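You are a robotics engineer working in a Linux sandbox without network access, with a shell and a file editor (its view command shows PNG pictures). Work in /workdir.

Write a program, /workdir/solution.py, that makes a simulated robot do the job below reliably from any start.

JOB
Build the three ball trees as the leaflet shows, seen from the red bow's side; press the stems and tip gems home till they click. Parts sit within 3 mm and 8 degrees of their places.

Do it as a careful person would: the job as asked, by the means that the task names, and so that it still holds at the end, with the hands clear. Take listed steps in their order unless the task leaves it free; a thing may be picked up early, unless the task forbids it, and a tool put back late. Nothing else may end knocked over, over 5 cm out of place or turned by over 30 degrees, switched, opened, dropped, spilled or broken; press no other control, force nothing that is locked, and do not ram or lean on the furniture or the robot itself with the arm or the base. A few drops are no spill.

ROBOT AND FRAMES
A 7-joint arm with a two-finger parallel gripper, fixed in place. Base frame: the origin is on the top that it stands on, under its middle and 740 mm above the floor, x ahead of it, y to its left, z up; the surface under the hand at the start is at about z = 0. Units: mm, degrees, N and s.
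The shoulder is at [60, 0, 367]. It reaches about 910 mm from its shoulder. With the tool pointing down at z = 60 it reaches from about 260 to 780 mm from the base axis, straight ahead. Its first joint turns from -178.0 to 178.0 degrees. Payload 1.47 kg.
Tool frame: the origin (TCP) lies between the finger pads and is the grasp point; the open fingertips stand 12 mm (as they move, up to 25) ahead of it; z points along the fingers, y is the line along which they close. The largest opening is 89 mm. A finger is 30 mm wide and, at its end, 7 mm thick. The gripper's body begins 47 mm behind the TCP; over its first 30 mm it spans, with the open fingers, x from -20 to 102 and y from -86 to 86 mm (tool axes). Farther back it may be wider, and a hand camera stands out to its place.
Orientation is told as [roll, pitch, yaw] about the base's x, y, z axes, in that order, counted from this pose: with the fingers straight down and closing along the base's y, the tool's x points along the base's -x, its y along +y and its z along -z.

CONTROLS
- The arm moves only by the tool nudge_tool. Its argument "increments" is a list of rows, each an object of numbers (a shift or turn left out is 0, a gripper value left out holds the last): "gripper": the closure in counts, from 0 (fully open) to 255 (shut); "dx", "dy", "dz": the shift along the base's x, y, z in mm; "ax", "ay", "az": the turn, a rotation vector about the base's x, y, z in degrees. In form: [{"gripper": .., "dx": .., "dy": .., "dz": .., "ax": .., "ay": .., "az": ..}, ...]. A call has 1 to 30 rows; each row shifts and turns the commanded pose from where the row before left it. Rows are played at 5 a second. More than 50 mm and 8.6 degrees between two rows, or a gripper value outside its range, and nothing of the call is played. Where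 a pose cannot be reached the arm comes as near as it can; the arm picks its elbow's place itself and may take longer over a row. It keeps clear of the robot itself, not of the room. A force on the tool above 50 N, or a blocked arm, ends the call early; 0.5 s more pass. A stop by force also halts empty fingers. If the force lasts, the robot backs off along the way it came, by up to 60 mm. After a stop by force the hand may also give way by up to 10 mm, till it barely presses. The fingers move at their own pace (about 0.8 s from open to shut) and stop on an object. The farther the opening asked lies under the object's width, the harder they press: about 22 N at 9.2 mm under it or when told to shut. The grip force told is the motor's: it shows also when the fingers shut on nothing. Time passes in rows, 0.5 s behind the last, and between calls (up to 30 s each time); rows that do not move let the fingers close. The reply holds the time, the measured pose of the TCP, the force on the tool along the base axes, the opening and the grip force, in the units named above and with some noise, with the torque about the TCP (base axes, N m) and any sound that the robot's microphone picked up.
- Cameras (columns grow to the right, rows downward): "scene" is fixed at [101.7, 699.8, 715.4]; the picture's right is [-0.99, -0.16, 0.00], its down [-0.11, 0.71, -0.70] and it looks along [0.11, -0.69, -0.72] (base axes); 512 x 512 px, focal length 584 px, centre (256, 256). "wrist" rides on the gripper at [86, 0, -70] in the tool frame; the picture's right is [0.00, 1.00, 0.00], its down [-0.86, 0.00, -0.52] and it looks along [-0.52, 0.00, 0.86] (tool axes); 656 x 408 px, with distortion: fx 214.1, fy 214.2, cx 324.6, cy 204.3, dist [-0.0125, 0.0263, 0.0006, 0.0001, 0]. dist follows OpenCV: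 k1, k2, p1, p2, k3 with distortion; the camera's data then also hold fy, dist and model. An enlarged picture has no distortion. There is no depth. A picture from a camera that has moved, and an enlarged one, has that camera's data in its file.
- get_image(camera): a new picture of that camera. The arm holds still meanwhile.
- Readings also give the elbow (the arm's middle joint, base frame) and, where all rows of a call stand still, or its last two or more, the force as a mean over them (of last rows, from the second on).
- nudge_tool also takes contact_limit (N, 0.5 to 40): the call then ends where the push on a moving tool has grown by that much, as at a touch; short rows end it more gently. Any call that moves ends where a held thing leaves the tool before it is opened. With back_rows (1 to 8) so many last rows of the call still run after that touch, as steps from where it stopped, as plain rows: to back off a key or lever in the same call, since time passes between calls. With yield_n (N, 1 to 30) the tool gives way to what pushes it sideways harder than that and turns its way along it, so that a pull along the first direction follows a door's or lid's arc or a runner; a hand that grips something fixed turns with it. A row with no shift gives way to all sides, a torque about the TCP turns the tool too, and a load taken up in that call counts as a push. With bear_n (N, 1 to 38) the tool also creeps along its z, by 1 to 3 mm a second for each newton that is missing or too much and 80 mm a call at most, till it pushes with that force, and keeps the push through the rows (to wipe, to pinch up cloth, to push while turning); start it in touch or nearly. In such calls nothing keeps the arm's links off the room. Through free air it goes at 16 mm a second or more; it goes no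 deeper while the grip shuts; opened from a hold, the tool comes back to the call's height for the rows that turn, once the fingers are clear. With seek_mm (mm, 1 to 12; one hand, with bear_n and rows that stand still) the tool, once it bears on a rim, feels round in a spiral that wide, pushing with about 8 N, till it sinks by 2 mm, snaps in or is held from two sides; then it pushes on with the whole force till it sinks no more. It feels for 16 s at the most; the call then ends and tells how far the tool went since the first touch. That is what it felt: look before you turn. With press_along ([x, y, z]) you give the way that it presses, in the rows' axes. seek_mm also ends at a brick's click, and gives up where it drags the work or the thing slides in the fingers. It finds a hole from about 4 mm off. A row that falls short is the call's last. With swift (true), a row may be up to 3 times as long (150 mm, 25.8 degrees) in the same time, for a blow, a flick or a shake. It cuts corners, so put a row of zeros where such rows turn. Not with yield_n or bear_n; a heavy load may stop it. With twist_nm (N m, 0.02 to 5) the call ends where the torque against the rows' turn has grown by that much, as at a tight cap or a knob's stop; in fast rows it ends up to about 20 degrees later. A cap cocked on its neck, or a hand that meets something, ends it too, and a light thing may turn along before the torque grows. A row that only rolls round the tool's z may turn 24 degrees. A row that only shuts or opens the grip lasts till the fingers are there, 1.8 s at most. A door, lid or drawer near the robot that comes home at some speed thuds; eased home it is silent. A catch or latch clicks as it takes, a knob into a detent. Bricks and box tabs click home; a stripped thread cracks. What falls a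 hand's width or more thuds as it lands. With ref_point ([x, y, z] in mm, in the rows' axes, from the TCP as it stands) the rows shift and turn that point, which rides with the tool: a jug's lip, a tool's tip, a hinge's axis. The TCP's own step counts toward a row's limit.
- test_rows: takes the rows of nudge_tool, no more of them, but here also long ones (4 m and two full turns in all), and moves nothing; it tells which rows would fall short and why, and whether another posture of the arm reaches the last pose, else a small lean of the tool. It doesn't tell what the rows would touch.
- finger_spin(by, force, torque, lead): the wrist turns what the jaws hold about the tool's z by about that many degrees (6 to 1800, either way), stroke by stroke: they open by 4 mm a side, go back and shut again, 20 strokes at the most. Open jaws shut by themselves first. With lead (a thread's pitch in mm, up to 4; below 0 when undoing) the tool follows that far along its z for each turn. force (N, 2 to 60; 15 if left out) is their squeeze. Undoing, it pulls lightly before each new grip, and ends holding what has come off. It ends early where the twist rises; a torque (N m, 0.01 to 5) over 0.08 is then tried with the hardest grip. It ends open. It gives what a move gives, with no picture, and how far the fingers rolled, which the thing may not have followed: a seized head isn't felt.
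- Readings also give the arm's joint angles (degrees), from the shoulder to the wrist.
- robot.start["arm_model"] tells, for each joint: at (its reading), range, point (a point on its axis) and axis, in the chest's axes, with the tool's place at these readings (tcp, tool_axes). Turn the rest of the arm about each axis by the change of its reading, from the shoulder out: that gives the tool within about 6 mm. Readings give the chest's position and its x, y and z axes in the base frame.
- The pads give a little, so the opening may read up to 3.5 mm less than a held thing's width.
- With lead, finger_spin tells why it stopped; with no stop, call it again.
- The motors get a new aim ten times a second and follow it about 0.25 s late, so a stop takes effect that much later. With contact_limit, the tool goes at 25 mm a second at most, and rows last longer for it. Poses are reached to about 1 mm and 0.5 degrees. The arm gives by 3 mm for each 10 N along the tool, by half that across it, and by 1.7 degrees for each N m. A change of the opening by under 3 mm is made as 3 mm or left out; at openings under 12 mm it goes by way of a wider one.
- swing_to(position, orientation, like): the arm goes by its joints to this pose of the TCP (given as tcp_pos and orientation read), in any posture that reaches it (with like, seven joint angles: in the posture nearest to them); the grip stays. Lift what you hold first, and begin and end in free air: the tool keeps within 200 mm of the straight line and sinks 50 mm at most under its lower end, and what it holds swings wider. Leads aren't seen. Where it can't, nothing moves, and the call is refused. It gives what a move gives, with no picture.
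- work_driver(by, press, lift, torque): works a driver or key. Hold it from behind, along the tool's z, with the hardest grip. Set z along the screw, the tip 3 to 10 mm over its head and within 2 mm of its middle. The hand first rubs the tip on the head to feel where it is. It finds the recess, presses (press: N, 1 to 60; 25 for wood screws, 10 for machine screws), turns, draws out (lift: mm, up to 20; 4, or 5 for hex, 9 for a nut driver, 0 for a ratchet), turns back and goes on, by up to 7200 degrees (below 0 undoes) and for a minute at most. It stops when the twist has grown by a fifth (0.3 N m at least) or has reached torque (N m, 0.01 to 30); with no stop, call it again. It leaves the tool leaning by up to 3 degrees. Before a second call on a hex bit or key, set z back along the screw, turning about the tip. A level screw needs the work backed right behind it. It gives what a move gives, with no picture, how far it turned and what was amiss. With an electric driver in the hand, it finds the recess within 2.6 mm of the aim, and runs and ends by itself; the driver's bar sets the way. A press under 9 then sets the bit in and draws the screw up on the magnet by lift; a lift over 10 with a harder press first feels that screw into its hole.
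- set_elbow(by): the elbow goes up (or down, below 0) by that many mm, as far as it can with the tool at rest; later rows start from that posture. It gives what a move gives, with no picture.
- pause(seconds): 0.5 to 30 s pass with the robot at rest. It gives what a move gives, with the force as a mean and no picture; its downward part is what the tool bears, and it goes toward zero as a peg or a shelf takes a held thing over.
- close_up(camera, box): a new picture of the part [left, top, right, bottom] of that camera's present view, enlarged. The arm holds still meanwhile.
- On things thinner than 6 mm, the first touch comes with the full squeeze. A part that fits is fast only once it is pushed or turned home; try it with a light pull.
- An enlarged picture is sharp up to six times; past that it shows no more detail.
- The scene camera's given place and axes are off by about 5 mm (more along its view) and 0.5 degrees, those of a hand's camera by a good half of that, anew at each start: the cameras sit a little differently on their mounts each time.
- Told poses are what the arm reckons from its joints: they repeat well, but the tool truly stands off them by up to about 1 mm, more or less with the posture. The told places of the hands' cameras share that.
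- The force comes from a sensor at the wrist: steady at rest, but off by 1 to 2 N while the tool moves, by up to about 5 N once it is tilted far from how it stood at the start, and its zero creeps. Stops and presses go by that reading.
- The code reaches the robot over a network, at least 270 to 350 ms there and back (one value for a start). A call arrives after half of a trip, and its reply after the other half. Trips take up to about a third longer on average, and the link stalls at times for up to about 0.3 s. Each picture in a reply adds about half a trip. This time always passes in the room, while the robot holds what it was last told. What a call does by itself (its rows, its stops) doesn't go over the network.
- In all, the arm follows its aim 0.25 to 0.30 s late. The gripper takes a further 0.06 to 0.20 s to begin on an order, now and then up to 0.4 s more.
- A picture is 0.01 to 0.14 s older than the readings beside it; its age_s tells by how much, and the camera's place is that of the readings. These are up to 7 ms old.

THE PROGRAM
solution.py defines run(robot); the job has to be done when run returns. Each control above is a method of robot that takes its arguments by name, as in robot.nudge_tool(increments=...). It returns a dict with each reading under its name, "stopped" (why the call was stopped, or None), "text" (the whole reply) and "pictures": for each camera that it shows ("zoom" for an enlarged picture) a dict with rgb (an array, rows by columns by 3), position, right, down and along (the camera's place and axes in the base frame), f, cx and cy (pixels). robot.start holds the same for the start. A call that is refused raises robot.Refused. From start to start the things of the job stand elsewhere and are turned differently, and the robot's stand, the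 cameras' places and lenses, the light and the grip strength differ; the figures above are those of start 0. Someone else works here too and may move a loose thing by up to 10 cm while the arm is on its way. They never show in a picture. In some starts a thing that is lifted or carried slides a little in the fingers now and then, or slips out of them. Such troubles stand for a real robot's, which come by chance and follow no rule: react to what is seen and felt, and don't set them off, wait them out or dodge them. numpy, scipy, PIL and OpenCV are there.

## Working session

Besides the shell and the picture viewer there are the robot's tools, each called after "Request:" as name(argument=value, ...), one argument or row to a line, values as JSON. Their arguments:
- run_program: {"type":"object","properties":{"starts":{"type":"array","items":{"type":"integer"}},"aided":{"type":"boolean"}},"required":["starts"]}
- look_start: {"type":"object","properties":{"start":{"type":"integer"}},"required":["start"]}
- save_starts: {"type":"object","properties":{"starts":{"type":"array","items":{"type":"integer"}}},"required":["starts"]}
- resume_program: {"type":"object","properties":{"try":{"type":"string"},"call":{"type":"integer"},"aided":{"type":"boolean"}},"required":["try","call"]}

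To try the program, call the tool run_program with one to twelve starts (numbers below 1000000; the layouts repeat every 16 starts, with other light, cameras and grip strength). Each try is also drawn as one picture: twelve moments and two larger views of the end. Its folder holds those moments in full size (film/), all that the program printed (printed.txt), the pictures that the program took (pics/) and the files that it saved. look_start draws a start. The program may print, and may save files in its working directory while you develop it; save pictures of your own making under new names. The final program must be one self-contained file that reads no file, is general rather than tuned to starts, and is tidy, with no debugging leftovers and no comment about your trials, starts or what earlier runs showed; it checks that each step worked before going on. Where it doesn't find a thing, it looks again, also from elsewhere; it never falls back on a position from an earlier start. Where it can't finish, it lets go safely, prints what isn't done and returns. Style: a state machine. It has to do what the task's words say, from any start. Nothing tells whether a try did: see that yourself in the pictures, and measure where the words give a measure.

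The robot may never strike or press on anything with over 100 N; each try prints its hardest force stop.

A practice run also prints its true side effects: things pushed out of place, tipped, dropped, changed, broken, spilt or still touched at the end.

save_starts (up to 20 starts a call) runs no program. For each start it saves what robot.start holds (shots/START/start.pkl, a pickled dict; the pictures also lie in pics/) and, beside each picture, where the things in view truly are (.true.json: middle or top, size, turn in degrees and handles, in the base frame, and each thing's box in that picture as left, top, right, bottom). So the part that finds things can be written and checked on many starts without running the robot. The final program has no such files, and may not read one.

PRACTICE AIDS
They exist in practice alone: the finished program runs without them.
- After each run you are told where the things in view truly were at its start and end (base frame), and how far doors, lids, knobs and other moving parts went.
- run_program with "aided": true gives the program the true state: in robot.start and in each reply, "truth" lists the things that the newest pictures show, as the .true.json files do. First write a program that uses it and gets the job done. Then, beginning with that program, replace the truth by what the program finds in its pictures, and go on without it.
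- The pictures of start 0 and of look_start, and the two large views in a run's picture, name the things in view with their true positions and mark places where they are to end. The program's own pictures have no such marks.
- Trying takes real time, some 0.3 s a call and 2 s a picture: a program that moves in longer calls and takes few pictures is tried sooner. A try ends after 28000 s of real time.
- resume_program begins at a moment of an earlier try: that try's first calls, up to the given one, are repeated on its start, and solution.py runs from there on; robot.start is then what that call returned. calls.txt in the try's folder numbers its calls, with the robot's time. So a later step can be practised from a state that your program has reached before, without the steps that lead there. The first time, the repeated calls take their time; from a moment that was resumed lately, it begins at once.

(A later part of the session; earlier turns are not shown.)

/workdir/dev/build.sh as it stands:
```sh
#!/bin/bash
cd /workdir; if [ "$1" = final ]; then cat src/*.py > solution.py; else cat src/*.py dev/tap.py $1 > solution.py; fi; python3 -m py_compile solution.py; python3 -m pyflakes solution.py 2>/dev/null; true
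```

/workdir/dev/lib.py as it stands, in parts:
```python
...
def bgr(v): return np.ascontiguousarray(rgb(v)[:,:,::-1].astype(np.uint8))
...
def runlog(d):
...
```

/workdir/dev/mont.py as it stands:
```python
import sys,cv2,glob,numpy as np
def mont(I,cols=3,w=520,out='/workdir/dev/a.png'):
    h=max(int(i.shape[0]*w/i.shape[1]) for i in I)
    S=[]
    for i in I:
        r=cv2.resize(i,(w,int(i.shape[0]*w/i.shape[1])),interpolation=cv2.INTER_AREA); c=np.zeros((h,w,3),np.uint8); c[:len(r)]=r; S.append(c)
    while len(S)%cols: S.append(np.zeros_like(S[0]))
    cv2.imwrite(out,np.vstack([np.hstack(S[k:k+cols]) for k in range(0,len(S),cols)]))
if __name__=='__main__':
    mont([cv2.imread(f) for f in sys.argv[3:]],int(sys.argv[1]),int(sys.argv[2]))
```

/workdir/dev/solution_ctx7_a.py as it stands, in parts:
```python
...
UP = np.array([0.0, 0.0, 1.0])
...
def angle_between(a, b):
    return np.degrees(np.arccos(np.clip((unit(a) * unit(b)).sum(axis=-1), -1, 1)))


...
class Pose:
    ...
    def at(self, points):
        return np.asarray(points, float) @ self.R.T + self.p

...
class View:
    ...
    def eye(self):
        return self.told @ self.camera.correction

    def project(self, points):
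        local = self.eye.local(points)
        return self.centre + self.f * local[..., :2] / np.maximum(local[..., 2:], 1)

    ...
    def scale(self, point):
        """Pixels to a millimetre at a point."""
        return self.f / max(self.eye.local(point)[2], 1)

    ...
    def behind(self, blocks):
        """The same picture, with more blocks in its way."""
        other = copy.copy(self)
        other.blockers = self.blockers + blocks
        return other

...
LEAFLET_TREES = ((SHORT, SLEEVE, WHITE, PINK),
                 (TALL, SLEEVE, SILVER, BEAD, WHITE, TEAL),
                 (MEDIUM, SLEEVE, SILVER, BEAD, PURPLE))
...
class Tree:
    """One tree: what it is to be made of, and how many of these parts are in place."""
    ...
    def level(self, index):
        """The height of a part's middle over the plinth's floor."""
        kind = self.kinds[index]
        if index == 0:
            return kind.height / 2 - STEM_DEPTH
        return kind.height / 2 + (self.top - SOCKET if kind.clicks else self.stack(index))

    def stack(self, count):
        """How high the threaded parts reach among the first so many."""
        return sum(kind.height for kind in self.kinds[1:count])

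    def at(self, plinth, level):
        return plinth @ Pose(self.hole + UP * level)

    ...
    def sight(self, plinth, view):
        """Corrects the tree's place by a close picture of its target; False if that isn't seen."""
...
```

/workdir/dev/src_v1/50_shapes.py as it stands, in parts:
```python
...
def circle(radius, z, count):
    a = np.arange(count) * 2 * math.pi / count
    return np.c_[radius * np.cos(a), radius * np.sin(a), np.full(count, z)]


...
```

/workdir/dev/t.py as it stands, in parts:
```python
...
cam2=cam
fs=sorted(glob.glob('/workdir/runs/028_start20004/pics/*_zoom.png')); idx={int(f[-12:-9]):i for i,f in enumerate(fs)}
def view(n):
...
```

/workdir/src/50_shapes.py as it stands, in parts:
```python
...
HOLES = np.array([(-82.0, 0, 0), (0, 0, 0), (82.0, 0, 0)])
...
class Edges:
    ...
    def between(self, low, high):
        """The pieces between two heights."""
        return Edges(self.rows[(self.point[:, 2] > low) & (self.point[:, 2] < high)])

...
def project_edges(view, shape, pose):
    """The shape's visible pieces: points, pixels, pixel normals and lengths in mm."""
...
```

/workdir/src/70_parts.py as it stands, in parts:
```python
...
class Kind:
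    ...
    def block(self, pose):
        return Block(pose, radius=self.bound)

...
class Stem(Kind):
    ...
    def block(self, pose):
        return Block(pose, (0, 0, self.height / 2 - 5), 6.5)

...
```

View /workdir/runs/031_start40009/film.png

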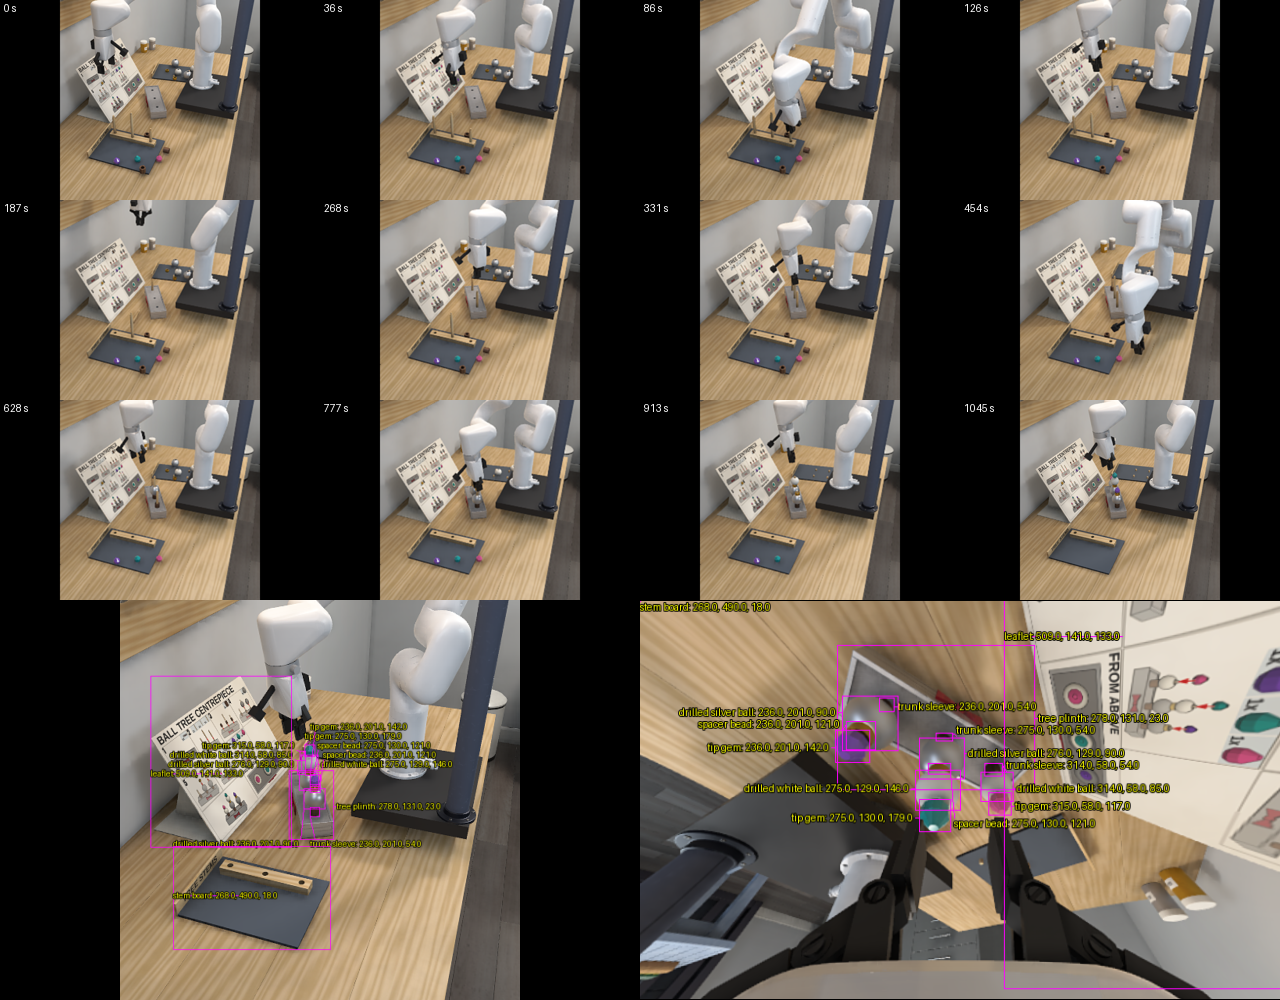

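Request:
run_program(
  starts=[50000,50001,50002,50005,50013,50015],
)

```text
start 50000: the program ran to its end; ended at 1015 s after 531 calls; force stops 0; side effects: none; picture: runs/032_start50000/film.png
truly, at the start (base frame, mm): tree plinth middle [309.0, -115.0, 23.0], turned -133.0 degrees; trunk sleeve middle [154.0, 224.0, 12.0], turned 91.0 degrees; drilled white ball middle [254.0, -408.0, 27.0], turned 106.0 degrees; trunk sleeve middle [179.0, 157.0, 12.0], turned 4.0 degrees; drilled silver ball middle [207.0, -343.0, 32.0], turned 24.0 degrees; spacer bead middle [330.0, -401.0, 15.0], turned -127.0 degrees; drilled white ball middle [250.0, -590.0, 19.0], turned -87.0 degrees; trunk sleeve middle [324.0, 196.0, 20.0], turned -70.0 degrees; drilled silver ball middle [415.0, -416.0, 32.0], turned 139.0 degrees; spacer bead middle [330.0, -498.0, 15.0], turned 119.0 degrees; short stem middle [233.0, 235.0, 53.0], turned -90.0 degrees; tip gem middle [163.0, 367.0, 13.0], turned 130.0 degrees; tall stem middle [318.0, 235.0, 84.0], turned -90.0 degrees; tip gem middle [301.0, 375.0, 21.0], turned -124.0 degrees; medium stem middle [403.0, 235.0, 65.0], turned -90.0 degrees; tip gem middle [414.0, 161.0, 12.0], turned -1.0 degrees
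truly, at the end (base frame, mm): tree plinth middle [308.0, -115.0, 23.0], turned -133.0 degrees; trunk sleeve middle [367.0, -56.0, 54.0], turned -110.0 degrees; drilled white ball middle [366.0, -57.0, 85.0], turned 166.0 degrees; trunk sleeve middle [255.0, -177.0, 54.0], turned 133.0 degrees; drilled silver ball middle [254.0, -177.0, 90.0], turned 18.0 degrees; spacer bead middle [310.0, -117.0, 121.0], turned -64.0 degrees; drilled white ball middle [311.0, -116.0, 146.0], turned -45.0 degrees; trunk sleeve middle [310.0, -117.0, 54.0], turned -8.0 degrees; drilled silver ball middle [310.0, -117.0, 90.0], turned 94.0 degrees; spacer bead middle [255.0, -177.0, 121.0], turned 128.0 degrees; short stem middle [367.0, -57.0, 67.0], turned -157.0 degrees; tip gem middle [367.0, -57.0, 117.0], turned 3.0 degrees; tall stem middle [311.0, -117.0, 98.0], turned -174.0 degrees; tip gem middle [311.0, -117.0, 179.0], turned 137.0 degrees; tip gem middle [255.0, -177.0, 142.0], turned -180.0 degrees; ball board middle [311.0, -410.0, 18.0], turned -78.0 degrees
carry: a swing was stopped: the held thing left the tool; the commanded pose is now the measured one
left tree: done
middle tree: done
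right tree: done

start 50001: the program ran to its end; ended at 892 s after 493 calls; force stops 0; side effects: none; picture: runs/032_start50001/film.png
truly, at the start (base frame, mm): tree plinth middle [308.0, 178.0, 23.0], turned -73.0 degrees; trunk sleeve middle [112.0, 417.0, 12.0], turned 79.0 degrees; drilled white ball middle [316.0, -231.0, 27.0], turned -70.0 degrees; trunk sleeve middle [281.0, 393.0, 20.0], turned -1.0 degrees; drilled silver ball middle [263.0, -142.0, 32.0], turned -132.0 degrees; spacer bead middle [408.0, -206.0, 15.0], turned 81.0 degrees; drilled white ball middle [231.0, -399.0, 19.0], turned -146.0 degrees; trunk sleeve middle [327.0, 356.0, 12.0], turned -6.0 degrees; drilled silver ball middle [338.0, -326.0, 32.0], turned -28.0 degrees; spacer bead middle [406.0, -307.0, 15.0], turned 26.0 degrees; short stem middle [231.0, 434.0, 53.0], turned -92.0 degrees; tip gem middle [212.0, 536.0, 21.0], turned -163.0 degrees; tall stem middle [316.0, 431.0, 84.0], turned -92.0 degrees; tip gem middle [267.0, 522.0, 21.0], turned 114.0 degrees; medium stem middle [401.0, 427.0, 65.0], turned -92.0 degrees; tip gem middle [233.0, 395.0, 21.0], turned 99.0 degrees
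truly, at the end (base frame, mm): tree plinth middle [308.0, 178.0, 23.0], turned -73.0 degrees; trunk sleeve middle [287.0, 258.0, 54.0], turned 35.0 degrees; drilled white ball middle [287.0, 258.0, 85.0], turned 16.0 degrees; drilled silver ball middle [311.0, 179.0, 90.0], turned -115.0 degrees; spacer bead middle [335.0, 102.0, 121.0], turned 134.0 degrees; drilled white ball middle [311.0, 180.0, 146.0], turned -41.0 degrees; trunk sleeve middle [336.0, 101.0, 54.0], turned -28.0 degrees; drilled silver ball middle [335.0, 101.0, 90.0], turned 74.0 degrees; spacer bead middle [311.0, 179.0, 121.0], turned 93.0 degrees; tip gem middle [287.0, 258.0, 117.0], turned 174.0 degrees; tip gem middle [311.0, 179.0, 179.0], turned 87.0 degrees; tip gem middle [335.0, 101.0, 142.0], turned 51.0 degrees; leaflet middle [578.0, 175.0, 133.0], turned -90.0 degrees; stem board middle [319.0, 485.0, 18.0], turned -92.0 degrees
pick: the white ball has moved
inspect: no white ball is to be made out where one was seen
left tree: done
middle tree: done
right tree: done

start 50002: the program ran to its end; ended at 922 s after 499 calls; force stops 0; side effects: none; picture: runs/032_start50002/film.png
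truly, at the start (base frame, mm): tree plinth middle [300.0, 148.0, 23.0], turned -105.0 degrees; trunk sleeve middle [213.0, 577.0, 20.0], turned -132.0 degrees; drilled white ball middle [318.0, -170.0, 27.0], turned -90.0 degrees; trunk sleeve middle [360.0, 571.0, 20.0], turned 69.0 degrees; drilled silver ball middle [202.0, 17.0, 26.0], turned -53.0 degrees; spacer bead middle [345.0, -108.0, 7.0], turned -32.0 degrees; drilled white ball middle [277.0, -241.0, 27.0], turned -117.0 degrees; trunk sleeve middle [403.0, 495.0, 20.0], turned -90.0 degrees; drilled silver ball middle [272.0, -473.0, 26.0], turned 46.0 degrees; spacer bead middle [407.0, -328.0, 15.0], turned -178.0 degrees; short stem middle [233.0, 435.0, 53.0], turned -90.0 degrees; tip gem middle [192.0, 450.0, 21.0], turned -171.0 degrees; tall stem middle [318.0, 435.0, 84.0], turned -90.0 degrees; tip gem middle [271.0, 364.0, 12.0], turned -3.0 degrees; medium stem middle [403.0, 435.0, 65.0], turned -90.0 degrees; tip gem middle [337.0, 394.0, 21.0], turned 30.0 degrees
truly, at the end (base frame, mm): tree plinth middle [300.0, 148.0, 23.0], turned -105.0 degrees; drilled white ball middle [324.0, 227.0, 85.0], turned 11.0 degrees; trunk sleeve middle [282.0, 68.0, 54.0], turned -42.0 degrees; drilled silver ball middle [304.0, 147.0, 90.0], turned -103.0 degrees; spacer bead middle [281.0, 68.0, 121.0], turned 55.0 degrees; drilled white ball middle [303.0, 147.0, 146.0], turned -70.0 degrees; trunk sleeve middle [324.0, 226.0, 54.0], turned -98.0 degrees; drilled silver ball middle [281.0, 68.0, 90.0], turned 131.0 degrees; spacer bead middle [304.0, 147.0, 121.0], turned -111.0 degrees; tip gem middle [324.0, 226.0, 117.0], turned -131.0 degrees; tip gem middle [303.0, 147.0, 179.0],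 turned 51.0 degrees; tip gem middle [282.0, 68.0, 142.0], turned 141.0 degrees; leaflet middle [549.0, 145.0, 133.0], turned -86.0 degrees; stem board middle [318.0, 490.0, 18.0], turned -90.0 degrees
left tree: done
middle tree: done
right tree: done

start 50005: the program ran to its end; ended at 1128 s after 628 calls; force stops 0; side effects: none; picture: runs/032_start50005/film.png
truly, at the start (base frame, mm): tree plinth middle [285.0, 140.0, 23.0], turned 59.0 degrees; trunk sleeve middle [155.0, 434.0, 12.0], turned 104.0 degrees; drilled white ball middle [281.0, -139.0, 27.0], turned 24.0 degrees; trunk sleeve middle [288.0, 493.0, 20.0], turned 104.0 degrees; drilled silver ball middle [221.0, -291.0, 32.0], turned 164.0 degrees; spacer bead middle [408.0, -122.0, 11.0], turned 47.0 degrees; drilled white ball middle [371.0, -475.0, 21.0], turned -17.0 degrees; trunk sleeve middle [362.0, 498.0, 20.0], turned 36.0 degrees; drilled silver ball middle [309.0, -251.0, 32.0], turned -92.0 degrees; spacer bead middle [376.0, -226.0, 15.0], turned -149.0 degrees; short stem middle [233.0, 435.0, 53.0], turned -90.0 degrees; tip gem middle [191.0, 582.0, 21.0], turned 76.0 degrees; tall stem middle [318.0, 435.0, 84.0], turned -90.0 degrees; tip gem middle [232.0, 398.0, 21.0], turned 1.0 degrees; medium stem middle [403.0, 435.0, 65.0], turned -90.0 degrees; tip gem middle [269.0, 570.0, 21.0], turned 19.0 degrees
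truly, at the end (base frame, mm): tree plinth middle [284.0, 141.0, 23.0], turned 59.0 degrees; trunk sleeve middle [324.0, 212.0, 54.0], turned -79.0 degrees; drilled white ball middle [281.0, 142.0, 146.0], turned 90.0 degrees; trunk sleeve middle [239.0, 72.0, 54.0], turned 2.0 degrees; drilled silver ball middle [323.0, 213.0, 90.0], turned -95.0 degrees; spacer bead middle [323.0, 213.0, 121.0], turned 99.0 degrees; drilled white ball middle [239.0, 72.0, 85.0], turned -155.0 degrees; trunk sleeve middle [281.0, 143.0, 54.0], turned 0.0 degrees; drilled silver ball middle [282.0, 143.0, 90.0], turned -5.0 degrees; spacer bead middle [281.0, 142.0, 121.0], turned -12.0 degrees; tip gem middle [239.0, 72.0, 117.0], turned -41.0 degrees; tip gem middle [281.0, 142.0, 179.0], turned -60.0 degrees; tip gem middle [323.0, 213.0, 142.0], turned -88.0 degrees; stem board middle [318.0, 490.0, 18.0], turned -90.0 degrees; leaflet middle [543.0, 149.0, 133.0], turned -81.0 degrees
lower: the purple gem did not go on
lower: the purple gem did not go on
lower: the purple gem did not go on
lower: the purple gem did not go on
left tree: done
middle tree: done
right tree: done

start 50013: the program ran to its end; ended at 891 s after 467 calls; force stops 0; side effects: none; picture: runs/032_start50013/film.png
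truly, at the start (base frame, mm): tree plinth middle [296.0, 137.0, 23.0], turned 91.0 degrees; trunk sleeve middle [217.0, 572.0, 20.0], turned 4.0 degrees; drilled white ball middle [309.0, -86.0, 27.0], turned 38.0 degrees; trunk sleeve middle [396.0, 442.0, 20.0], turned -136.0 degrees; spacer bead middle [313.0, -288.0, 11.0], turned -149.0 degrees; drilled white ball middle [426.0, -269.0, 27.0], turned -34.0 degrees; trunk sleeve middle [178.0, 424.0, 12.0], turned -52.0 degrees; drilled silver ball middle [318.0, -205.0, 32.0], turned -90.0 degrees; spacer bead middle [399.0, -171.0, 15.0], turned 151.0 degrees; short stem middle [233.0, 485.0, 53.0], turned -90.0 degrees; tip gem middle [44.0, 473.0, 13.0], turned 86.0 degrees; tall stem middle [318.0, 485.0, 84.0], turned -90.0 degrees; tip gem middle [319.0, 527.0, 21.0], turned 113.0 degrees; medium stem middle [403.0, 485.0, 65.0], turned -90.0 degrees; tip gem middle [365.0, 514.0, 21.0], turned -19.0 degrees; leaflet middle [568.0, 154.0, 133.0], turned -86.0 degrees
truly, at the end (base frame, mm): tree plinth middle [296.0, 137.0, 23.0], turned 91.0 degrees; trunk sleeve middle [295.0, 55.0, 54.0], turned -69.0 degrees; drilled white ball middle [293.0, 137.0, 146.0], turned 121.0 degrees; trunk sleeve middle [293.0, 137.0, 54.0], turned -36.0 degrees; drilled silver ball middle [291.0, 219.0, 90.0], turned -158.0 degrees; spacer bead middle [294.0, 136.0, 121.0], turned 94.0 degrees; drilled white ball middle [295.0, 54.0, 85.0], turned 147.0 degrees; trunk sleeve middle [292.0, 219.0, 54.0], turned -75.0 degrees; drilled silver ball middle [294.0, 137.0, 90.0], turned -90.0 degrees; spacer bead middle [292.0, 219.0, 121.0], turned -180.0 degrees; tip gem middle [295.0, 55.0, 117.0], turned 0.0 degrees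; tip gem middle [293.0, 137.0, 179.0], turned 44.0 degrees; tip gem middle [291.0, 219.0, 142.0], turned -59.0 degrees; leaflet middle [568.0, 154.0, 133.0], turned -86.0 degrees; ball board middle [318.0, -180.0, 18.0], turned -90.0 degrees
left tree: done
middle tree: done
right tree: done

start 50015: the program ran to its end; ended at 954 s after 537 calls; force stops 0; side effects: none; picture: runs/032_start50015/film.png
truly, at the start (base frame, mm): tree plinth middle [377.0, -80.0, 23.0], turned -104.0 degrees; trunk sleeve middle [532.0, 260.0, 20.0], turned 12.0 degrees; trunk sleeve middle [511.0, 139.0, 12.0], turned -48.0 degrees; drilled silver ball middle [116.0, -215.0, 32.0], turned -136.0 degrees; spacer bead middle [286.0, -323.0, 12.0], turned -57.0 degrees; drilled white ball middle [223.0, -276.0, 27.0], turned -142.0 degrees; trunk sleeve middle [605.0, 211.0, 20.0], turned 153.0 degrees; drilled silver ball middle [94.0, -410.0, 32.0], turned -124.0 degrees; spacer bead middle [56.0, -275.0, 15.0], turned -10.0 degrees; short stem middle [543.0, 213.0, 53.0], turned -135.0 degrees; tip gem middle [537.0, 352.0, 13.0], turned -77.0 degrees; tall stem middle [603.0, 153.0, 84.0], turned -135.0 degrees; tip gem middle [711.0, 245.0, 21.0], turned 47.0 degrees; medium stem middle [663.0, 93.0, 65.0], turned -135.0 degrees; tip gem middle [630.0, 258.0, 21.0], turned 74.0 degrees; leaflet middle [615.0, -199.0, 133.0], turned -135.0 degrees
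truly, at the end (base frame, mm): tree plinth middle [377.0, -80.0, 23.0], turned -104.0 degrees; trunk sleeve middle [380.0, -81.0, 54.0], turned -118.0 degrees; drilled white ball middle [380.0, -81.0, 146.0], turned 99.0 degrees; trunk sleeve middle [361.0, -161.0, 54.0], turned 18.0 degrees; drilled silver ball middle [381.0, -82.0, 90.0], turned -91.0 degrees; spacer bead middle [360.0, -161.0, 121.0], turned -97.0 degrees; drilled white ball middle [400.0, -1.0, 85.0], turned -104.0 degrees; trunk sleeve middle [400.0, -1.0, 54.0], turned 103.0 degrees; drilled silver ball middle [360.0, -160.0, 90.0], turned -77.0 degrees; spacer bead middle [381.0, -81.0, 121.0], turned 67.0 degrees; tip gem middle [401.0, -2.0, 117.0], turned -122.0 degrees; tip gem middle [380.0, -81.0, 179.0], turned 4.0 degrees; tip gem middle [360.0, -161.0, 142.0], turned 26.0 degrees; leaflet middle [615.0, -199.0, 133.0], turned -135.0 degrees; ball board middle [131.0, -319.0, 18.0], turned -136.0 degrees
pick: there is no way to the spacer bead
left tree: done
middle tree: done
right tree: done
```

```bash
cd /workdir && cp solution.py dev/solution_ctx7_b.py; D=runs/032_start50005; awk '$2>760' $D/calls.txt | awk '{printf "%s:%s ", $1, substr($4,1,2)}' | cut -c1-1800; echo; ls $D/pics/*_zoom.png | tail -48 | sed 's/.*\///; s/_zoom.png//' | tr '\n' ' '
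```

```text
407:nu 408:cl 409:nu 410:nu 411:nu 412:nu 413:sw 414:cl 415:cl 416:nu 417:nu 418:cl 419:nu 420:nu 421:nu 422:nu 423:nu 424:nu 425:nu 426:nu 427:nu 428:nu 429:nu 430:nu 431:nu 432:nu 433:nu 434:sw 435:cl 436:sw 437:cl 438:sw 439:cl 440:nu 441:sw 442:nu 443:cl 444:nu 445:nu 446:nu 447:nu 448:sw 449:cl 450:cl 451:nu 452:nu 453:cl 454:nu 455:nu 456:nu 457:nu 458:nu 459:nu 460:nu 461:nu 462:nu 463:nu 464:nu 465:nu 466:nu 467:nu 468:nu 469:nu 470:nu 471:nu 472:sw 473:cl 474:cl 475:sw 476:cl 477:cl 478:nu 479:nu 480:cl 481:nu 482:nu 483:nu 484:nu 485:nu 486:nu 487:nu 488:nu 489:nu 490:nu 491:nu 492:nu 493:nu 494:nu 495:nu 496:nu 497:nu 498:nu 499:sw 500:cl 501:cl 502:nu 503:nu 504:cl 505:nu 506:nu 507:nu 508:nu 509:nu 510:nu 511:nu 512:nu 513:nu 514:nu 515:nu 516:nu 517:nu 518:nu 519:nu 520:nu 521:nu 522:nu 523:sw 524:nu 525:nu 526:nu 527:nu 528:sw 529:cl 530:sw 531:cl 532:nu 533:sw 534:nu 535:cl 536:nu 537:nu 538:nu 539:nu 540:sw 541:cl 542:cl 543:nu 544:nu 545:cl 546:nu 547:nu 548:nu 549:nu 550:nu 551:nu 552:nu 553:nu 554:nu 555:nu 556:nu 557:nu 558:nu 559:nu 560:nu 561:nu 562:nu 563:nu 564:sw 565:cl 566:cl 567:sw 568:cl 569:cl 570:nu 571:nu 572:cl 573:nu 574:nu 575:nu 576:nu 577:nu 578:nu 579:nu 580:nu 581:nu 582:nu 583:nu 584:nu 585:nu 586:nu 587:nu 588:sw 589:cl 590:sw 591:cl 592:sw 593:cl 594:nu 595:sw 596:nu 597:cl 598:nu 599:nu 600:nu 601:nu 602:sw 603:cl 604:cl 605:nu 606:nu 607:cl 608:nu 609:nu 610:nu 611:nu 612:nu 613:nu 614:nu 615:nu 616:nu 617:nu 618:nu 619:sw 620:cl 621:sw 622:cl 623:sw 624:cl 625:sw 626:cl 627:sw 628:cl 

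436 437 440 449 451 453 457 464 465 468 485 487 489 494 500 501 504 525 526 528 529 532 553 554 557 583 585 589 595 596 599 620 621 623 624 627 645 647 649 653 659 660 663 677 679 681 683 685 
```

```bash
cd /workdir && python3 - <<'EOF'
import sys,glob,cv2; sys.path.insert(0,'dev')
from mont import mont
D='runs/032_start50005'
calls=[int(l.split()[0]) for l in open(D+'/calls.txt') if 'close_up' in l]
fs=sorted(glob.glob(D+'/pics/*_zoom.png')); print(len(calls),len(fs))
m=dict(zip(calls,fs)); I=[]
for c in (437,439,443,449,453,473,476,480,500,504,529,531,535,541,545,565,568,572,589):
    im=cv2.imread(m[c]); cv2.putText(im,str(c),(5,40),0,1.3,(0,255,0),3); I.append(im)
mont(I,4,400)
EOF
```

```text
148 148
```

View /workdir/dev/a.png

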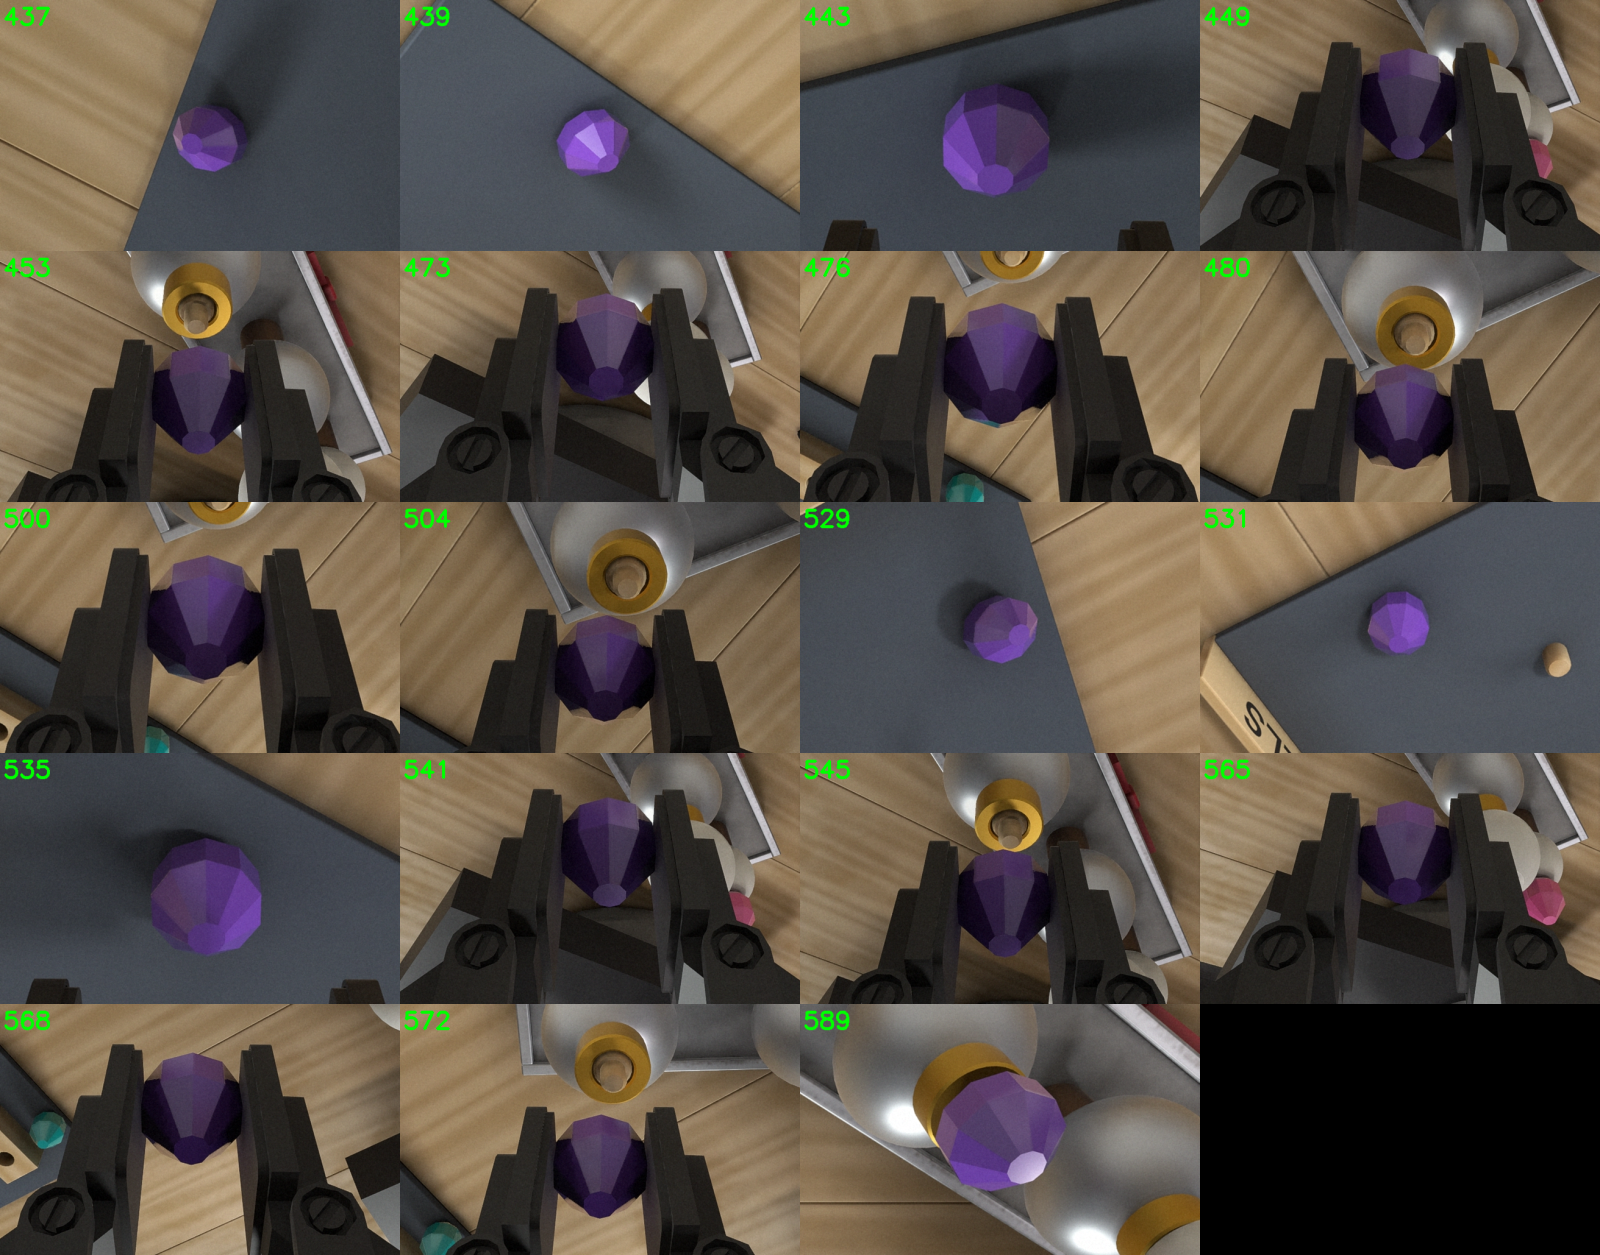

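```bash
cd /workdir && dev/build.sh; cat dev/lowstat.py; sed -n 1,200p src/60_survey.py | sed -n '/^def calibrate/,/^def /p'
```

```text
import glob,re,collections,sys
C=collections.defaultdict(collections.Counter); ex=[]
for f in sorted(glob.glob('/workdir/runs/0[2-9]*/full.txt')):
    if int(f.split('/')[-2][:3])<int(sys.argv[1]): continue
    kind=None; seq=[]
    def flush(failed=False):
        global seq
        feels=[x for x in seq if x[0]=='feel']; rubs=[x[1] for x in seq if x[0]=='rub']
        if feels:
            where='-' if not rubs else 'mouth' if rubs[-1]<3.5 else 'shoulder' if rubs[-1]<11 else 'deep'
            C[kind][(where,'X' if failed else len(rubs))]+=1
            if failed or len(rubs)>2: ex.append((f.split('/')[-2],kind,rubs,failed))
        seq=[]
    for l in open(f):
        m=re.match(r"    low \[(.*?)\] (\S+)",l)
        if m:
            if m.group(2)!='None': seq.append((m.group(1).strip("'"),float(m.group(2))))
        elif 'did not go on' in l: flush(True)
        elif l.startswith(('---','    [')):
            flush()
            if l.startswith('---'): kind=l.split()[2]
for k,c in C.items(): print(k,sorted(c.items(),key=str))
for e in ex: print(e)
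```

Request:
run_program(
  starts=[50005],
)

```text
start 50005: the program ran to its end; ended at 1279 s after 708 calls; force stops 0; side effects: none; picture: runs/033_start50005/film.png
truly, at the start (base frame, mm): tree plinth middle [285.0, 140.0, 23.0], turned 59.0 degrees; trunk sleeve middle [155.0, 434.0, 12.0], turned 104.0 degrees; drilled white ball middle [281.0, -139.0, 27.0], turned 24.0 degrees; trunk sleeve middle [288.0, 493.0, 20.0], turned 104.0 degrees; drilled silver ball middle [221.0, -291.0, 32.0], turned 164.0 degrees; spacer bead middle [408.0, -122.0, 11.0], turned 47.0 degrees; drilled white ball middle [371.0, -475.0, 21.0], turned -17.0 degrees; trunk sleeve middle [362.0, 498.0, 20.0], turned 36.0 degrees; drilled silver ball middle [309.0, -251.0, 32.0], turned -92.0 degrees; spacer bead middle [376.0, -226.0, 15.0], turned -149.0 degrees; short stem middle [233.0, 435.0, 53.0], turned -90.0 degrees; tip gem middle [191.0, 582.0, 21.0], turned 76.0 degrees; tall stem middle [318.0, 435.0, 84.0], turned -90.0 degrees; tip gem middle [232.0, 398.0, 21.0], turned 1.0 degrees; medium stem middle [403.0, 435.0, 65.0], turned -90.0 degrees; tip gem middle [269.0, 570.0, 21.0], turned 19.0 degrees
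truly, at the end (base frame, mm): tree plinth middle [285.0, 141.0, 23.0], turned 59.0 degrees; trunk sleeve middle [324.0, 213.0, 54.0], turned -50.0 degrees; drilled white ball middle [281.0, 142.0, 146.0], turned 90.0 degrees; trunk sleeve middle [240.0, 72.0, 54.0], turned -18.0 degrees; drilled silver ball middle [324.0, 213.0, 90.0], turned -95.0 degrees; spacer bead middle [324.0, 213.0, 121.0], turned 113.0 degrees; drilled white ball middle [240.0, 72.0, 85.0], turned -157.0 degrees; trunk sleeve middle [282.0, 143.0, 54.0], turned -5.0 degrees; drilled silver ball middle [282.0, 142.0, 90.0], turned -11.0 degrees; spacer bead middle [282.0, 142.0, 121.0], turned -48.0 degrees; tip gem middle [240.0, 72.0, 117.0], turned -39.0 degrees; tip gem middle [282.0, 142.0, 179.0], turned -60.0 degrees; medium stem middle [324.0, 213.0, 79.0], turned -112.0 degrees; tip gem middle [359.0, -302.0, 21.0], turned -98.0 degrees; leaflet middle [543.0, 149.0, 133.0], turned -81.0 degrees; stem board middle [318.0, 490.0, 18.0], turned -90.0 degrees
23 lines [4, 6, 4] real 850 cpu 68 MB 271
```

```bash
cd /workdir; F=runs/033_start50005/full.txt; grep "  plinth" $F; grep "  sight" $F | tr '\n' ';' | cut -c1-1200; echo; sed -n '/--- pink gem/,$p' $F | cut -c1-150 | head -100
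```

```text
  plinth [282.99 142.42  42.4 ] 59.5 [-0.6   1.04 -8.2 ]
  sight True [-82.75   0.2   -0.  ];  sight True [81.62  0.   -0.  ];  sight True [-0.32 -0.15 -0.  ];  sight True [-82.23   1.61   0.  ];  sight True [-1.13  0.77  0.  ];  sight True [81.39  0.47  0.  ];  sight True [-1.03  1.08  0.  ];  sight True [80.85  0.04  0.  ];  sight True [-0.95  0.4   0.  ];  sight True [81.84 -1.25  0.  ];  sight True [-82.14   5.44   0.  ];  sight True [-1.    0.63  0.  ];  sight True [-83.63   3.42   0.  ];  sight True [-84.06   1.81   0.  ];  sight True [83.75 -3.91  0.  ];  sight True [81.42 -5.59  0.  ];  sight True [78.78 -4.36  0.  ];  sight True [79.27 -7.1   0.  ];  sight True [80.95 -9.76  0.  ];  sight True [78.22 -8.71  0.  ];  sight True [80.63 -7.57  0.  ];  sight True [80.42 -7.13  0.  ];  sight True [-0.95  0.76  0.  ];

--- pink gem left 692
    [97 inspect]
    [98 inspect]
  located [191.5  583.02  21.52] 0.0 0.71 0.18
  plan (2.5, array([-1.03,  0.  , 15.98]), -20, 'slant', 20, 40)
    [99 pick]
  fit pick [-0.1  -1.21  0.05] 0.81
  way True (1.1, 0.0)
    [100 hover]
  hold [ 0.79  0.3  -1.82] [0.02 0.84 0.53] 0.82 24.4
    [101 hover]
  fit hover [-0.97  0.2   0.  ] 0.78
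    [102 aim]
  hold [0.49 0.35 0.23] [-0.04  0.09  0.31] 0.81 24.4
  fit sight [ 0.99 -2.31 -0.  ] 0.41
  sight True [-83.63   3.42   0.  ]
    low [] -6.3 [ 0.1 -0.9  0.2] False False
    low [] -4.0 [-0.2 -0.8  0.6] False False
    low ['feel'] -1.7 [ 0.1 -0.9  1.2] True False
    low ['rub'] -1.7 [ 0.1 -1.4  4.3] False False
    low ['feel'] -1.7 [ 0.1 -0.6  1.3] True False
    low ['rub'] -1.7 [ 0.2 -1.8  3.9] False False
    low ['feel'] -1.7 [-0.1 -0.9  0.5] True False
    low ['rub'] -1.6 [ 0.2 -1.6  4. ] False False
    low ['feel'] -1.7 [-0.1 -0.7  0.8] True False
    low ['rub'] -1.2 [ 0.  -2.1  4.6] False False
    low ['feel'] -1.2 [-0.1 -0.6  1.6] True False
    low ['rub'] -1.5 [ 0.2 -2.2  4.2] False False
    low ['feel'] -1.5 [ 0.1 -0.4  1.2] True False
    low ['rub'] -0.8 [ 2.9 -1.   1.7] False False
    low ['feel'] -0.8 [ 2.4 -0.8  1.3] True False
lower: the pink gem did not go on
> recover 103
  way True (1.0, 0.0)
    [103 hover]
  hold [-0.31  0.04 -0.13] [0.12 0.22 0.2 ] 0.86 24.4
    [104 hover]
  fit hover [-1.01  0.11  0.  ] 0.83
    [105 aim]
  hold [ 0.3  -0.15 -0.2 ] [0.06 0.1  0.13] 0.86 24.4
  fit sight [ 1.17 -1.19  0.  ] 0.83
  sight True [-84.06   1.81   0.  ]
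    low [] -6.5 [ 0.1 -0.5  0.6] False False
    low [] -4.3 [-0.4 -0.6  0.7] False False
    low ['feel'] 4.7 [1.4 0.9 1.7] True False
    low ['push'] 4.9 [1.9 0.2 6.2] False False
    low ['push'] 5.0 [ 1.3 -0.5  9.6] False False
    low ['push'] 5.2 [-0.2 -0.6 13.7] False False
    low ['push'] 6.3 [-0.7 -1.3 17. ] False True
    low ['push'] 6.6 [ 3.4  1.3 -0.5] False True
    [106 check]
  fit bears [2.09 0.97 1.65] 0.7
--- purple gem right 784
    [107 inspect]
    [108 inspect]
  located [268.79 571.21  21.35] 1.0 0.77 0.21
  plan (0.2, array([ 0. ,  0. , 15.8]), 0, 'slant', 1, 40)
    [109 pick]
  fit pick [ 0.39 -1.36  0.05] 0.77
  way True (0.1, 0.0)
    [110 hover]
  hold [ 0.33  0.42 -1.62] [-0.2   0.39  0.11] 0.82 24.8
    [111 hover]
  fit hover [-0.57 -0.04  0.  ] 0.76
    [112 aim]
  hold [-0.16  0.19 -0.52] [-0.09  0.13  0.03] 0.78 24.8
  fit sight [ 3.26  0.29 -0.  ] 0.55
  sight True [83.75 -3.91  0.  ]
    low [] -6.2 [-0.2 -0.8  0.2] False True
    low [] -3.9 [-0.3 -0.7  0.1] False True
    low ['feel'] -1.7 [ 0.1 -0.4  0.4] True False
    low ['rub'] -1.6 [-0.3 -0.9  3. ] False False
    low ['feel'] -1.6 [-0.4 -1.   0.4] True False
    low ['rub'] -1.4 [ 0.1 -1.1  3.1] False False
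    low ['feel'] -0.9 [ 0.3 -0.9 -0.1] True False
    low ['rub'] -1.0 [ 1.1 -1.4  2.6] False False
    low ['feel'] -1.1 [ 0.  -0.8  1.6] True False
    low ['rub'] -0.2 [-2.8 -1.2  1.5] False False
    low ['feel'] -0.7 [-0.5 -0.8  1.5] True False
    low ['rub'] -0.5 [-0.9 -1.4  5. ] False False
    low ['feel'] -0.1 [-0.3 -0.9  0. ] True False
    low ['rub'] 0.4 [-0.7 -0.8  1.4] False False
    low ['feel'] 0.6 [-0.3 -0.6  0.8] True False
lower: the purple gem did not go on
> recover 113
  way True (0.1, 0.0)
    [113 hover]
  hold [ 1.26  0.06 -0.32] [  0.48 -15.22   0.74] 0.79 24.4
    [114 hover]
  fit hover [-0.61  0.17  0.  ] 0.75
  way True (0.3, 0.0)
    [115 hover]
  hold [ 0.27 -0.95  0.52] [ 0.14 -0.72  0.64] 0.84 24.4
    [116 hover]
  fit hover [-0.96  0.34  0.  ] 0.73
    [117 aim]
  hold [ 0.08  0.2  -0.13] [0.08 0.09 0.43] 0.83 24.4
  fit sight [ 0.26 -2.86  0.  ] 0.45
  sight True [81.42 -5.59  0.  ]
    low [] -5.9 [-0.3 -0.6 -0.2] False False
```

```bash
cd /workdir && cat > dev/t.py <<'EOF'
import sys; sys.path.insert(0,'dev')
from lib import *
V=runlog('033_start50005'); I=[]
for i,v in enumerate(V):
    if v.tag=='aim' and i>=80 and len(I)<8:
        name,built,hole=v.e['tree']; k=('left','middle','right').index(name); t=Tree(name,HOLES[k],LEAFLET_TREES[k]); t.built=built
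        w=v.behind([v.kind.block(v.tool@v.hold)])
        stem=t.at(v.plinth,t.level(0)); bare=max(t.stack(built),t.top-30)-t.level(0); sh=t.stem.shape.between(bare,t.top)
        t.hole=hole; t.sight(v.plinth,w); s2=t.at(v.plinth,t.level(0))
        im=bgr(v)
        for pose,c in ((stem,(0,255,0)),(s2,(0,0,255))):
            for u in project_edges(w,sh,pose)[1]: cv2.circle(im,tuple(int(round(x*8)) for x in u),5,c,-1,cv2.LINE_AA,3)
        p=stem.at((0,0,t.stem.height/2-6)); u=v.project(p); h=int(17*v.scale(p))
        im=cv2.resize(cv2.getRectSubPix(im,(2*h,2*h),tuple(map(float,u))),(400,400),interpolation=cv2.INTER_CUBIC)
        cv2.putText(im,'%d z%d'%(i,angle_between(v.eye.p-p,UP)),(5,30),0,1,(0,255,0),2); I.append(im)
        print(i,v.kind.name,hole,t.hole,'scale',round(v.scale(p),1))
mont(I,4,400)
EOF
timeout 300 python3 dev/t.py; sed -n '/^class Edges/,/^def agreement/p' src/50_shapes.py; sed -n '/^def stem_edges/,/^$/p' src/*.py
```

```text
81 spacer bead [80.85  0.04  0.  ] [81.85 -1.23  0.  ] scale 6.5
88 white ball [-82.23   1.61   0.  ] [-82.13   5.47   0.  ] scale 3.4
95 white ball [-0.95  0.4   0.  ] [-1.    0.63  0.  ] scale 3.1
102 pink gem [-82.14   5.44   0.  ] [-80.81   2.09   0.  ] scale 5.0
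105 pink gem [-83.63   3.42   0.  ] [-84.13   1.84   0.  ] scale 5.0
112 purple gem [81.84 -1.25  0.  ] [83.75 -3.91  0.  ] scale 4.8
117 purple gem [83.75 -3.91  0.  ] [81.4 -5.6  0. ] scale 5.6
120 purple gem [81.42 -5.59  0.  ] [78.78 -4.37  0.  ] scale 5.6
class Edges:
    """Short edge pieces, each with the normals of the two faces that meet in it.

    A sharp piece shows when either face is turned to the eye, a smooth one
    only on the outline.
    """

    def __init__(self, rows):
        self.rows = rows = np.array(rows, float)
        self.point, self.tangent = rows[:, :3], rows[:, 3:6]
        self.faces, self.sharp = rows[:, 6:12].reshape(-1, 2, 3), rows[:, 12] > 0

    def showing(self, eye):
        """For eyes (..., 3) in the shape's frame: the pieces seen, and those on the outline."""
        facing = np.einsum('...ni,nfi->...nf', eye[..., None, :] - self.point, self.faces) > 0
        outline = facing[..., 0] != facing[..., 1]
        return outline | (self.sharp & facing[..., 0]), outline

    def between(self, low, high):
        """The pieces between two heights."""
        return Edges(self.rows[(self.point[:, 2] > low) & (self.point[:, 2] < high)])

    def seen(self, eye):
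        shown, _ = self.showing(eye)
        return self.point[shown], self.tangent[shown]


class BallEdges(Edges):
    """The rims of a drilled ball, and the outline of its sphere."""

    def __init__(self, rows, radius, half_height):
        super().__init__(rows)
        self.radius, self.half_height = radius, half_height

    def outline(self, eye):
        away = np.linalg.norm(eye)
        around = turn_onto(UP, eye / away)
        ring = circle(1.0, 0.0, 90) @ around.T
        points = (eye * (self.radius / away) ** 2
                  + ring * self.radius * math.sqrt(1 - (self.radius / away) ** 2))
        return points, np.cross(eye / away, ring) * self.radius * 2 * math.pi / 90

    def seen(self, eye):
        points, tangents = self.outline(eye)
        round_part = np.abs(points[:, 2]) < self.half_height
        rims = super().seen(eye)
        return np.vstack([points[round_part], rims[0]]), np.vstack([tangents[round_part], rims[1]])


def line(a, b, face, other, sharp=True, spacing=1.6):
    """Rows for Edges along a straight edge."""
    a, b = np.array(a, float), np.array(b, float)
    count = max(1, round(np.linalg.norm(b - a) / spacing))
    return [[*(a + (b - a) * (k + 0.5) / count), *((b - a) / count), *face, *other, sharp]
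            for k in range(count)]


def rim(radius, z, face, count=32):
    """Rows for the mouth of a hole in a flat face."""
    ring = circle(radius, z, count)
    return [[*p, *(np.cross(UP, p) * 2 * math.pi / count), *face, *face, True] for p in ring]


def lathe(profile, sharp_rings=(), facets=0, spacing=1.6):
    """Rows for a turned body from its (radius, z) profile, bottom to top."""
    count = facets or 48
    rings = [circle(r, z, count) for r, z in profile]
    bands = [unit(np.cross(np.roll(a, -1, 0) - a, b - a)) for a, b in zip(rings, rings[1:])]
    faces = [np.tile(-UP, (count, 1))] + bands + [np.tile(UP, (count, 1))]
    rows = []
    for k, ring in enumerate(rings):
        for i in range(count):
            rows += line(ring[i - 1], ring[i], faces[k][i - 1], faces[k + 1][i - 1],
                         bool(facets) or k in sharp_rings)
            if k and np.linalg.norm(ring[i] - rings[k - 1][i]) > 2.5:
                rows += line(rings[k - 1][i], ring[i], faces[k][i - 1], faces[k][i],
                             bool(facets), spacing)
    return rows


def box_edges(low, high, z, spacing=4.0):
    """Rows for the top edges of a box."""
    corners = [(*low, z), (high[0], low[1], z), (*high, z), (low[0], high[1], z)]
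    return [row for a, b in zip(corners, corners[1:] + corners[:1])
            for row in line(a, b, UP, UP, True, spacing)]


def ring_edges(radius, height, bore, bevel):
    h = height / 2
    profile = [(radius - bevel, -h), (radius, bevel - h), (radius, h - bevel), (radius - bevel, h)]
    return Edges(lathe(profile, (1, 2)) + rim(bore, h - bevel, UP) + rim(bore, bevel - h, -UP))


def ball_edges(radius, height, bore, bevel):
    h = height / 2
    return BallEdges(rim(bore, h - bevel, UP) + rim(bore, bevel - h, -UP), radius, h)


def gem_edges(foot=7.8, low=-8.0, high=2.0, girdle=12.5, table=4.1, socket=4.7):
    profile = [(foot, -13), (girdle, low), (girdle, high), (table, 13)]
    return Edges(lathe(profile, facets=10) + rim(socket, -13, -UP, 16))


def stem_edges(length, bevel=1.0, tip=10.0, tip_radius=4.0, tip_bevel=1.2, shoulder=1.0):
    h = length / 2
    shaft = [(6 - bevel, -h), (6, bevel - h), (6, h - tip - shoulder), (6 - shoulder, h - tip)]
    peg = [(tip_radius, h - tip), (tip_radius, h - tip_bevel), (tip_radius - tip_bevel, h)]
    return Edges(lathe(shaft, spacing=3) + lathe(peg, (2,))[48:])


def leaflet_edges(slope=62):
    _, up, face = turn([slope, 0, 0]).T
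    left, right = vec(-210, 0, 1), vec(210, 0, 1)
    sides = ((left, right), (left, left + up * 150), (right, right + up * 150))
    return Edges([row for a, b in sides for row in line(a, b, face, face, True, 6)])


PLINTH = Edges(box_edges((-124.7, -39.6), (124.7, 39.6), 2.5)
               + box_edges((-119.5, -34.5), (119.5, 34.5), 2))
BOARD = Edges(box_edges((-100, -135), (100, 129), 8, 6))
LEAFLET = leaflet_edges()


# --------------------------------------------------------------------------
# Fitting a shape to pictures
# --------------------------------------------------------------------------

def project_edges(view, shape, pose):
    """The shape's visible pieces: points, pixels, pixel normals and lengths in mm."""
    points, tangents = shape.seen(pose.local(view.eye.p))
    points, tangents = pose.at(points), tangents @ pose.R.T
    uv = view.project(points)
    along = view.project(points + tangents / 2) - view.project(points - tangents / 2)
    keep = view.inside(uv, 4) & ~view.hidden(points)
    lengths = np.linalg.norm(along, axis=1) / view.scale(pose.p)
    return points[keep], uv[keep], unit(along[keep])[:, ::-1] * (1, -1), lengths[keep]


def match_edges(view, shape, pose, reach):
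    """Looks `reach` mm to both sides of each piece for an edge in the picture.

    Gives the points, their pixel normals, where along these the edge lies,
    how clear it is (0 to 1), and the pieces' lengths.
    """
    points, uv, normals, lengths = project_edges(view, shape, pose)
    if not len(points):
        return points, normals, lengths, lengths, lengths
    span = max(1.5, reach * view.scale(pose.p))
    sigma = np.clip(span / 6, 1, 3)
    offsets = np.arange(-span - sigma, span + sigma + 0.01, sigma / 2)
    across = uv[:, None] + normals[:, None] * offsets[:, None]
    sideways = normals[:, None, ::-1] * (2 * sigma, -2 * sigma)
    image = view.blurred(sigma)
    profile = sum(sample(image, across + k * sideways) for k in (-1, 0, 1)) / 3
    slope = np.linalg.norm(profile[:, 2:] - profile[:, :-2], axis=2)
    before, here, after = slope[:, :-2], slope[:, 1:-1], slope[:, 2:]
    offsets = offsets[2:-2]
    peaks = (here >= before) & (here > after)
    worth = peaks * np.sqrt(here) * np.exp(-(offsets / span) ** 2)
    pieces, best = np.arange(len(points)), worth.argmax(axis=1)
    before, here, after, worth = (a[pieces, best] for a in (before, here, after, worth))
    fine = np.clip((before - after) / np.minimum(before - 2 * here + after, -1e-9), -1, 1)
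    clear = (worth > 0) * here ** 2 / (here ** 2 + 0.04 ** 2)
    return points, normals, (uv * normals).sum(axis=1) + offsets[best] + fine * sigma / 4, \
        clear, lengths


def misses(view, points, normals, found):
    """How many mm the points lie off the edges found for them."""
    depth = view.eye.local(points)[:, 2]
    return ((view.project(points) * normals).sum(axis=1) - found) * depth / view.f


def agreement(shape, pose, views, tolerance=0.35):
def stem_edges(length, bevel=1.0, tip=10.0, tip_radius=4.0, tip_bevel=1.2, shoulder=1.0):
    h = length / 2
    shaft = [(6 - bevel, -h), (6, bevel - h), (6, h - tip - shoulder), (6 - shoulder, h - tip)]
    peg = [(tip_radius, h - tip), (tip_radius, h - tip_bevel), (tip_radius - tip_bevel, h)]
    return Edges(lathe(shaft, spacing=3) + lathe(peg, (2,))[48:])
```

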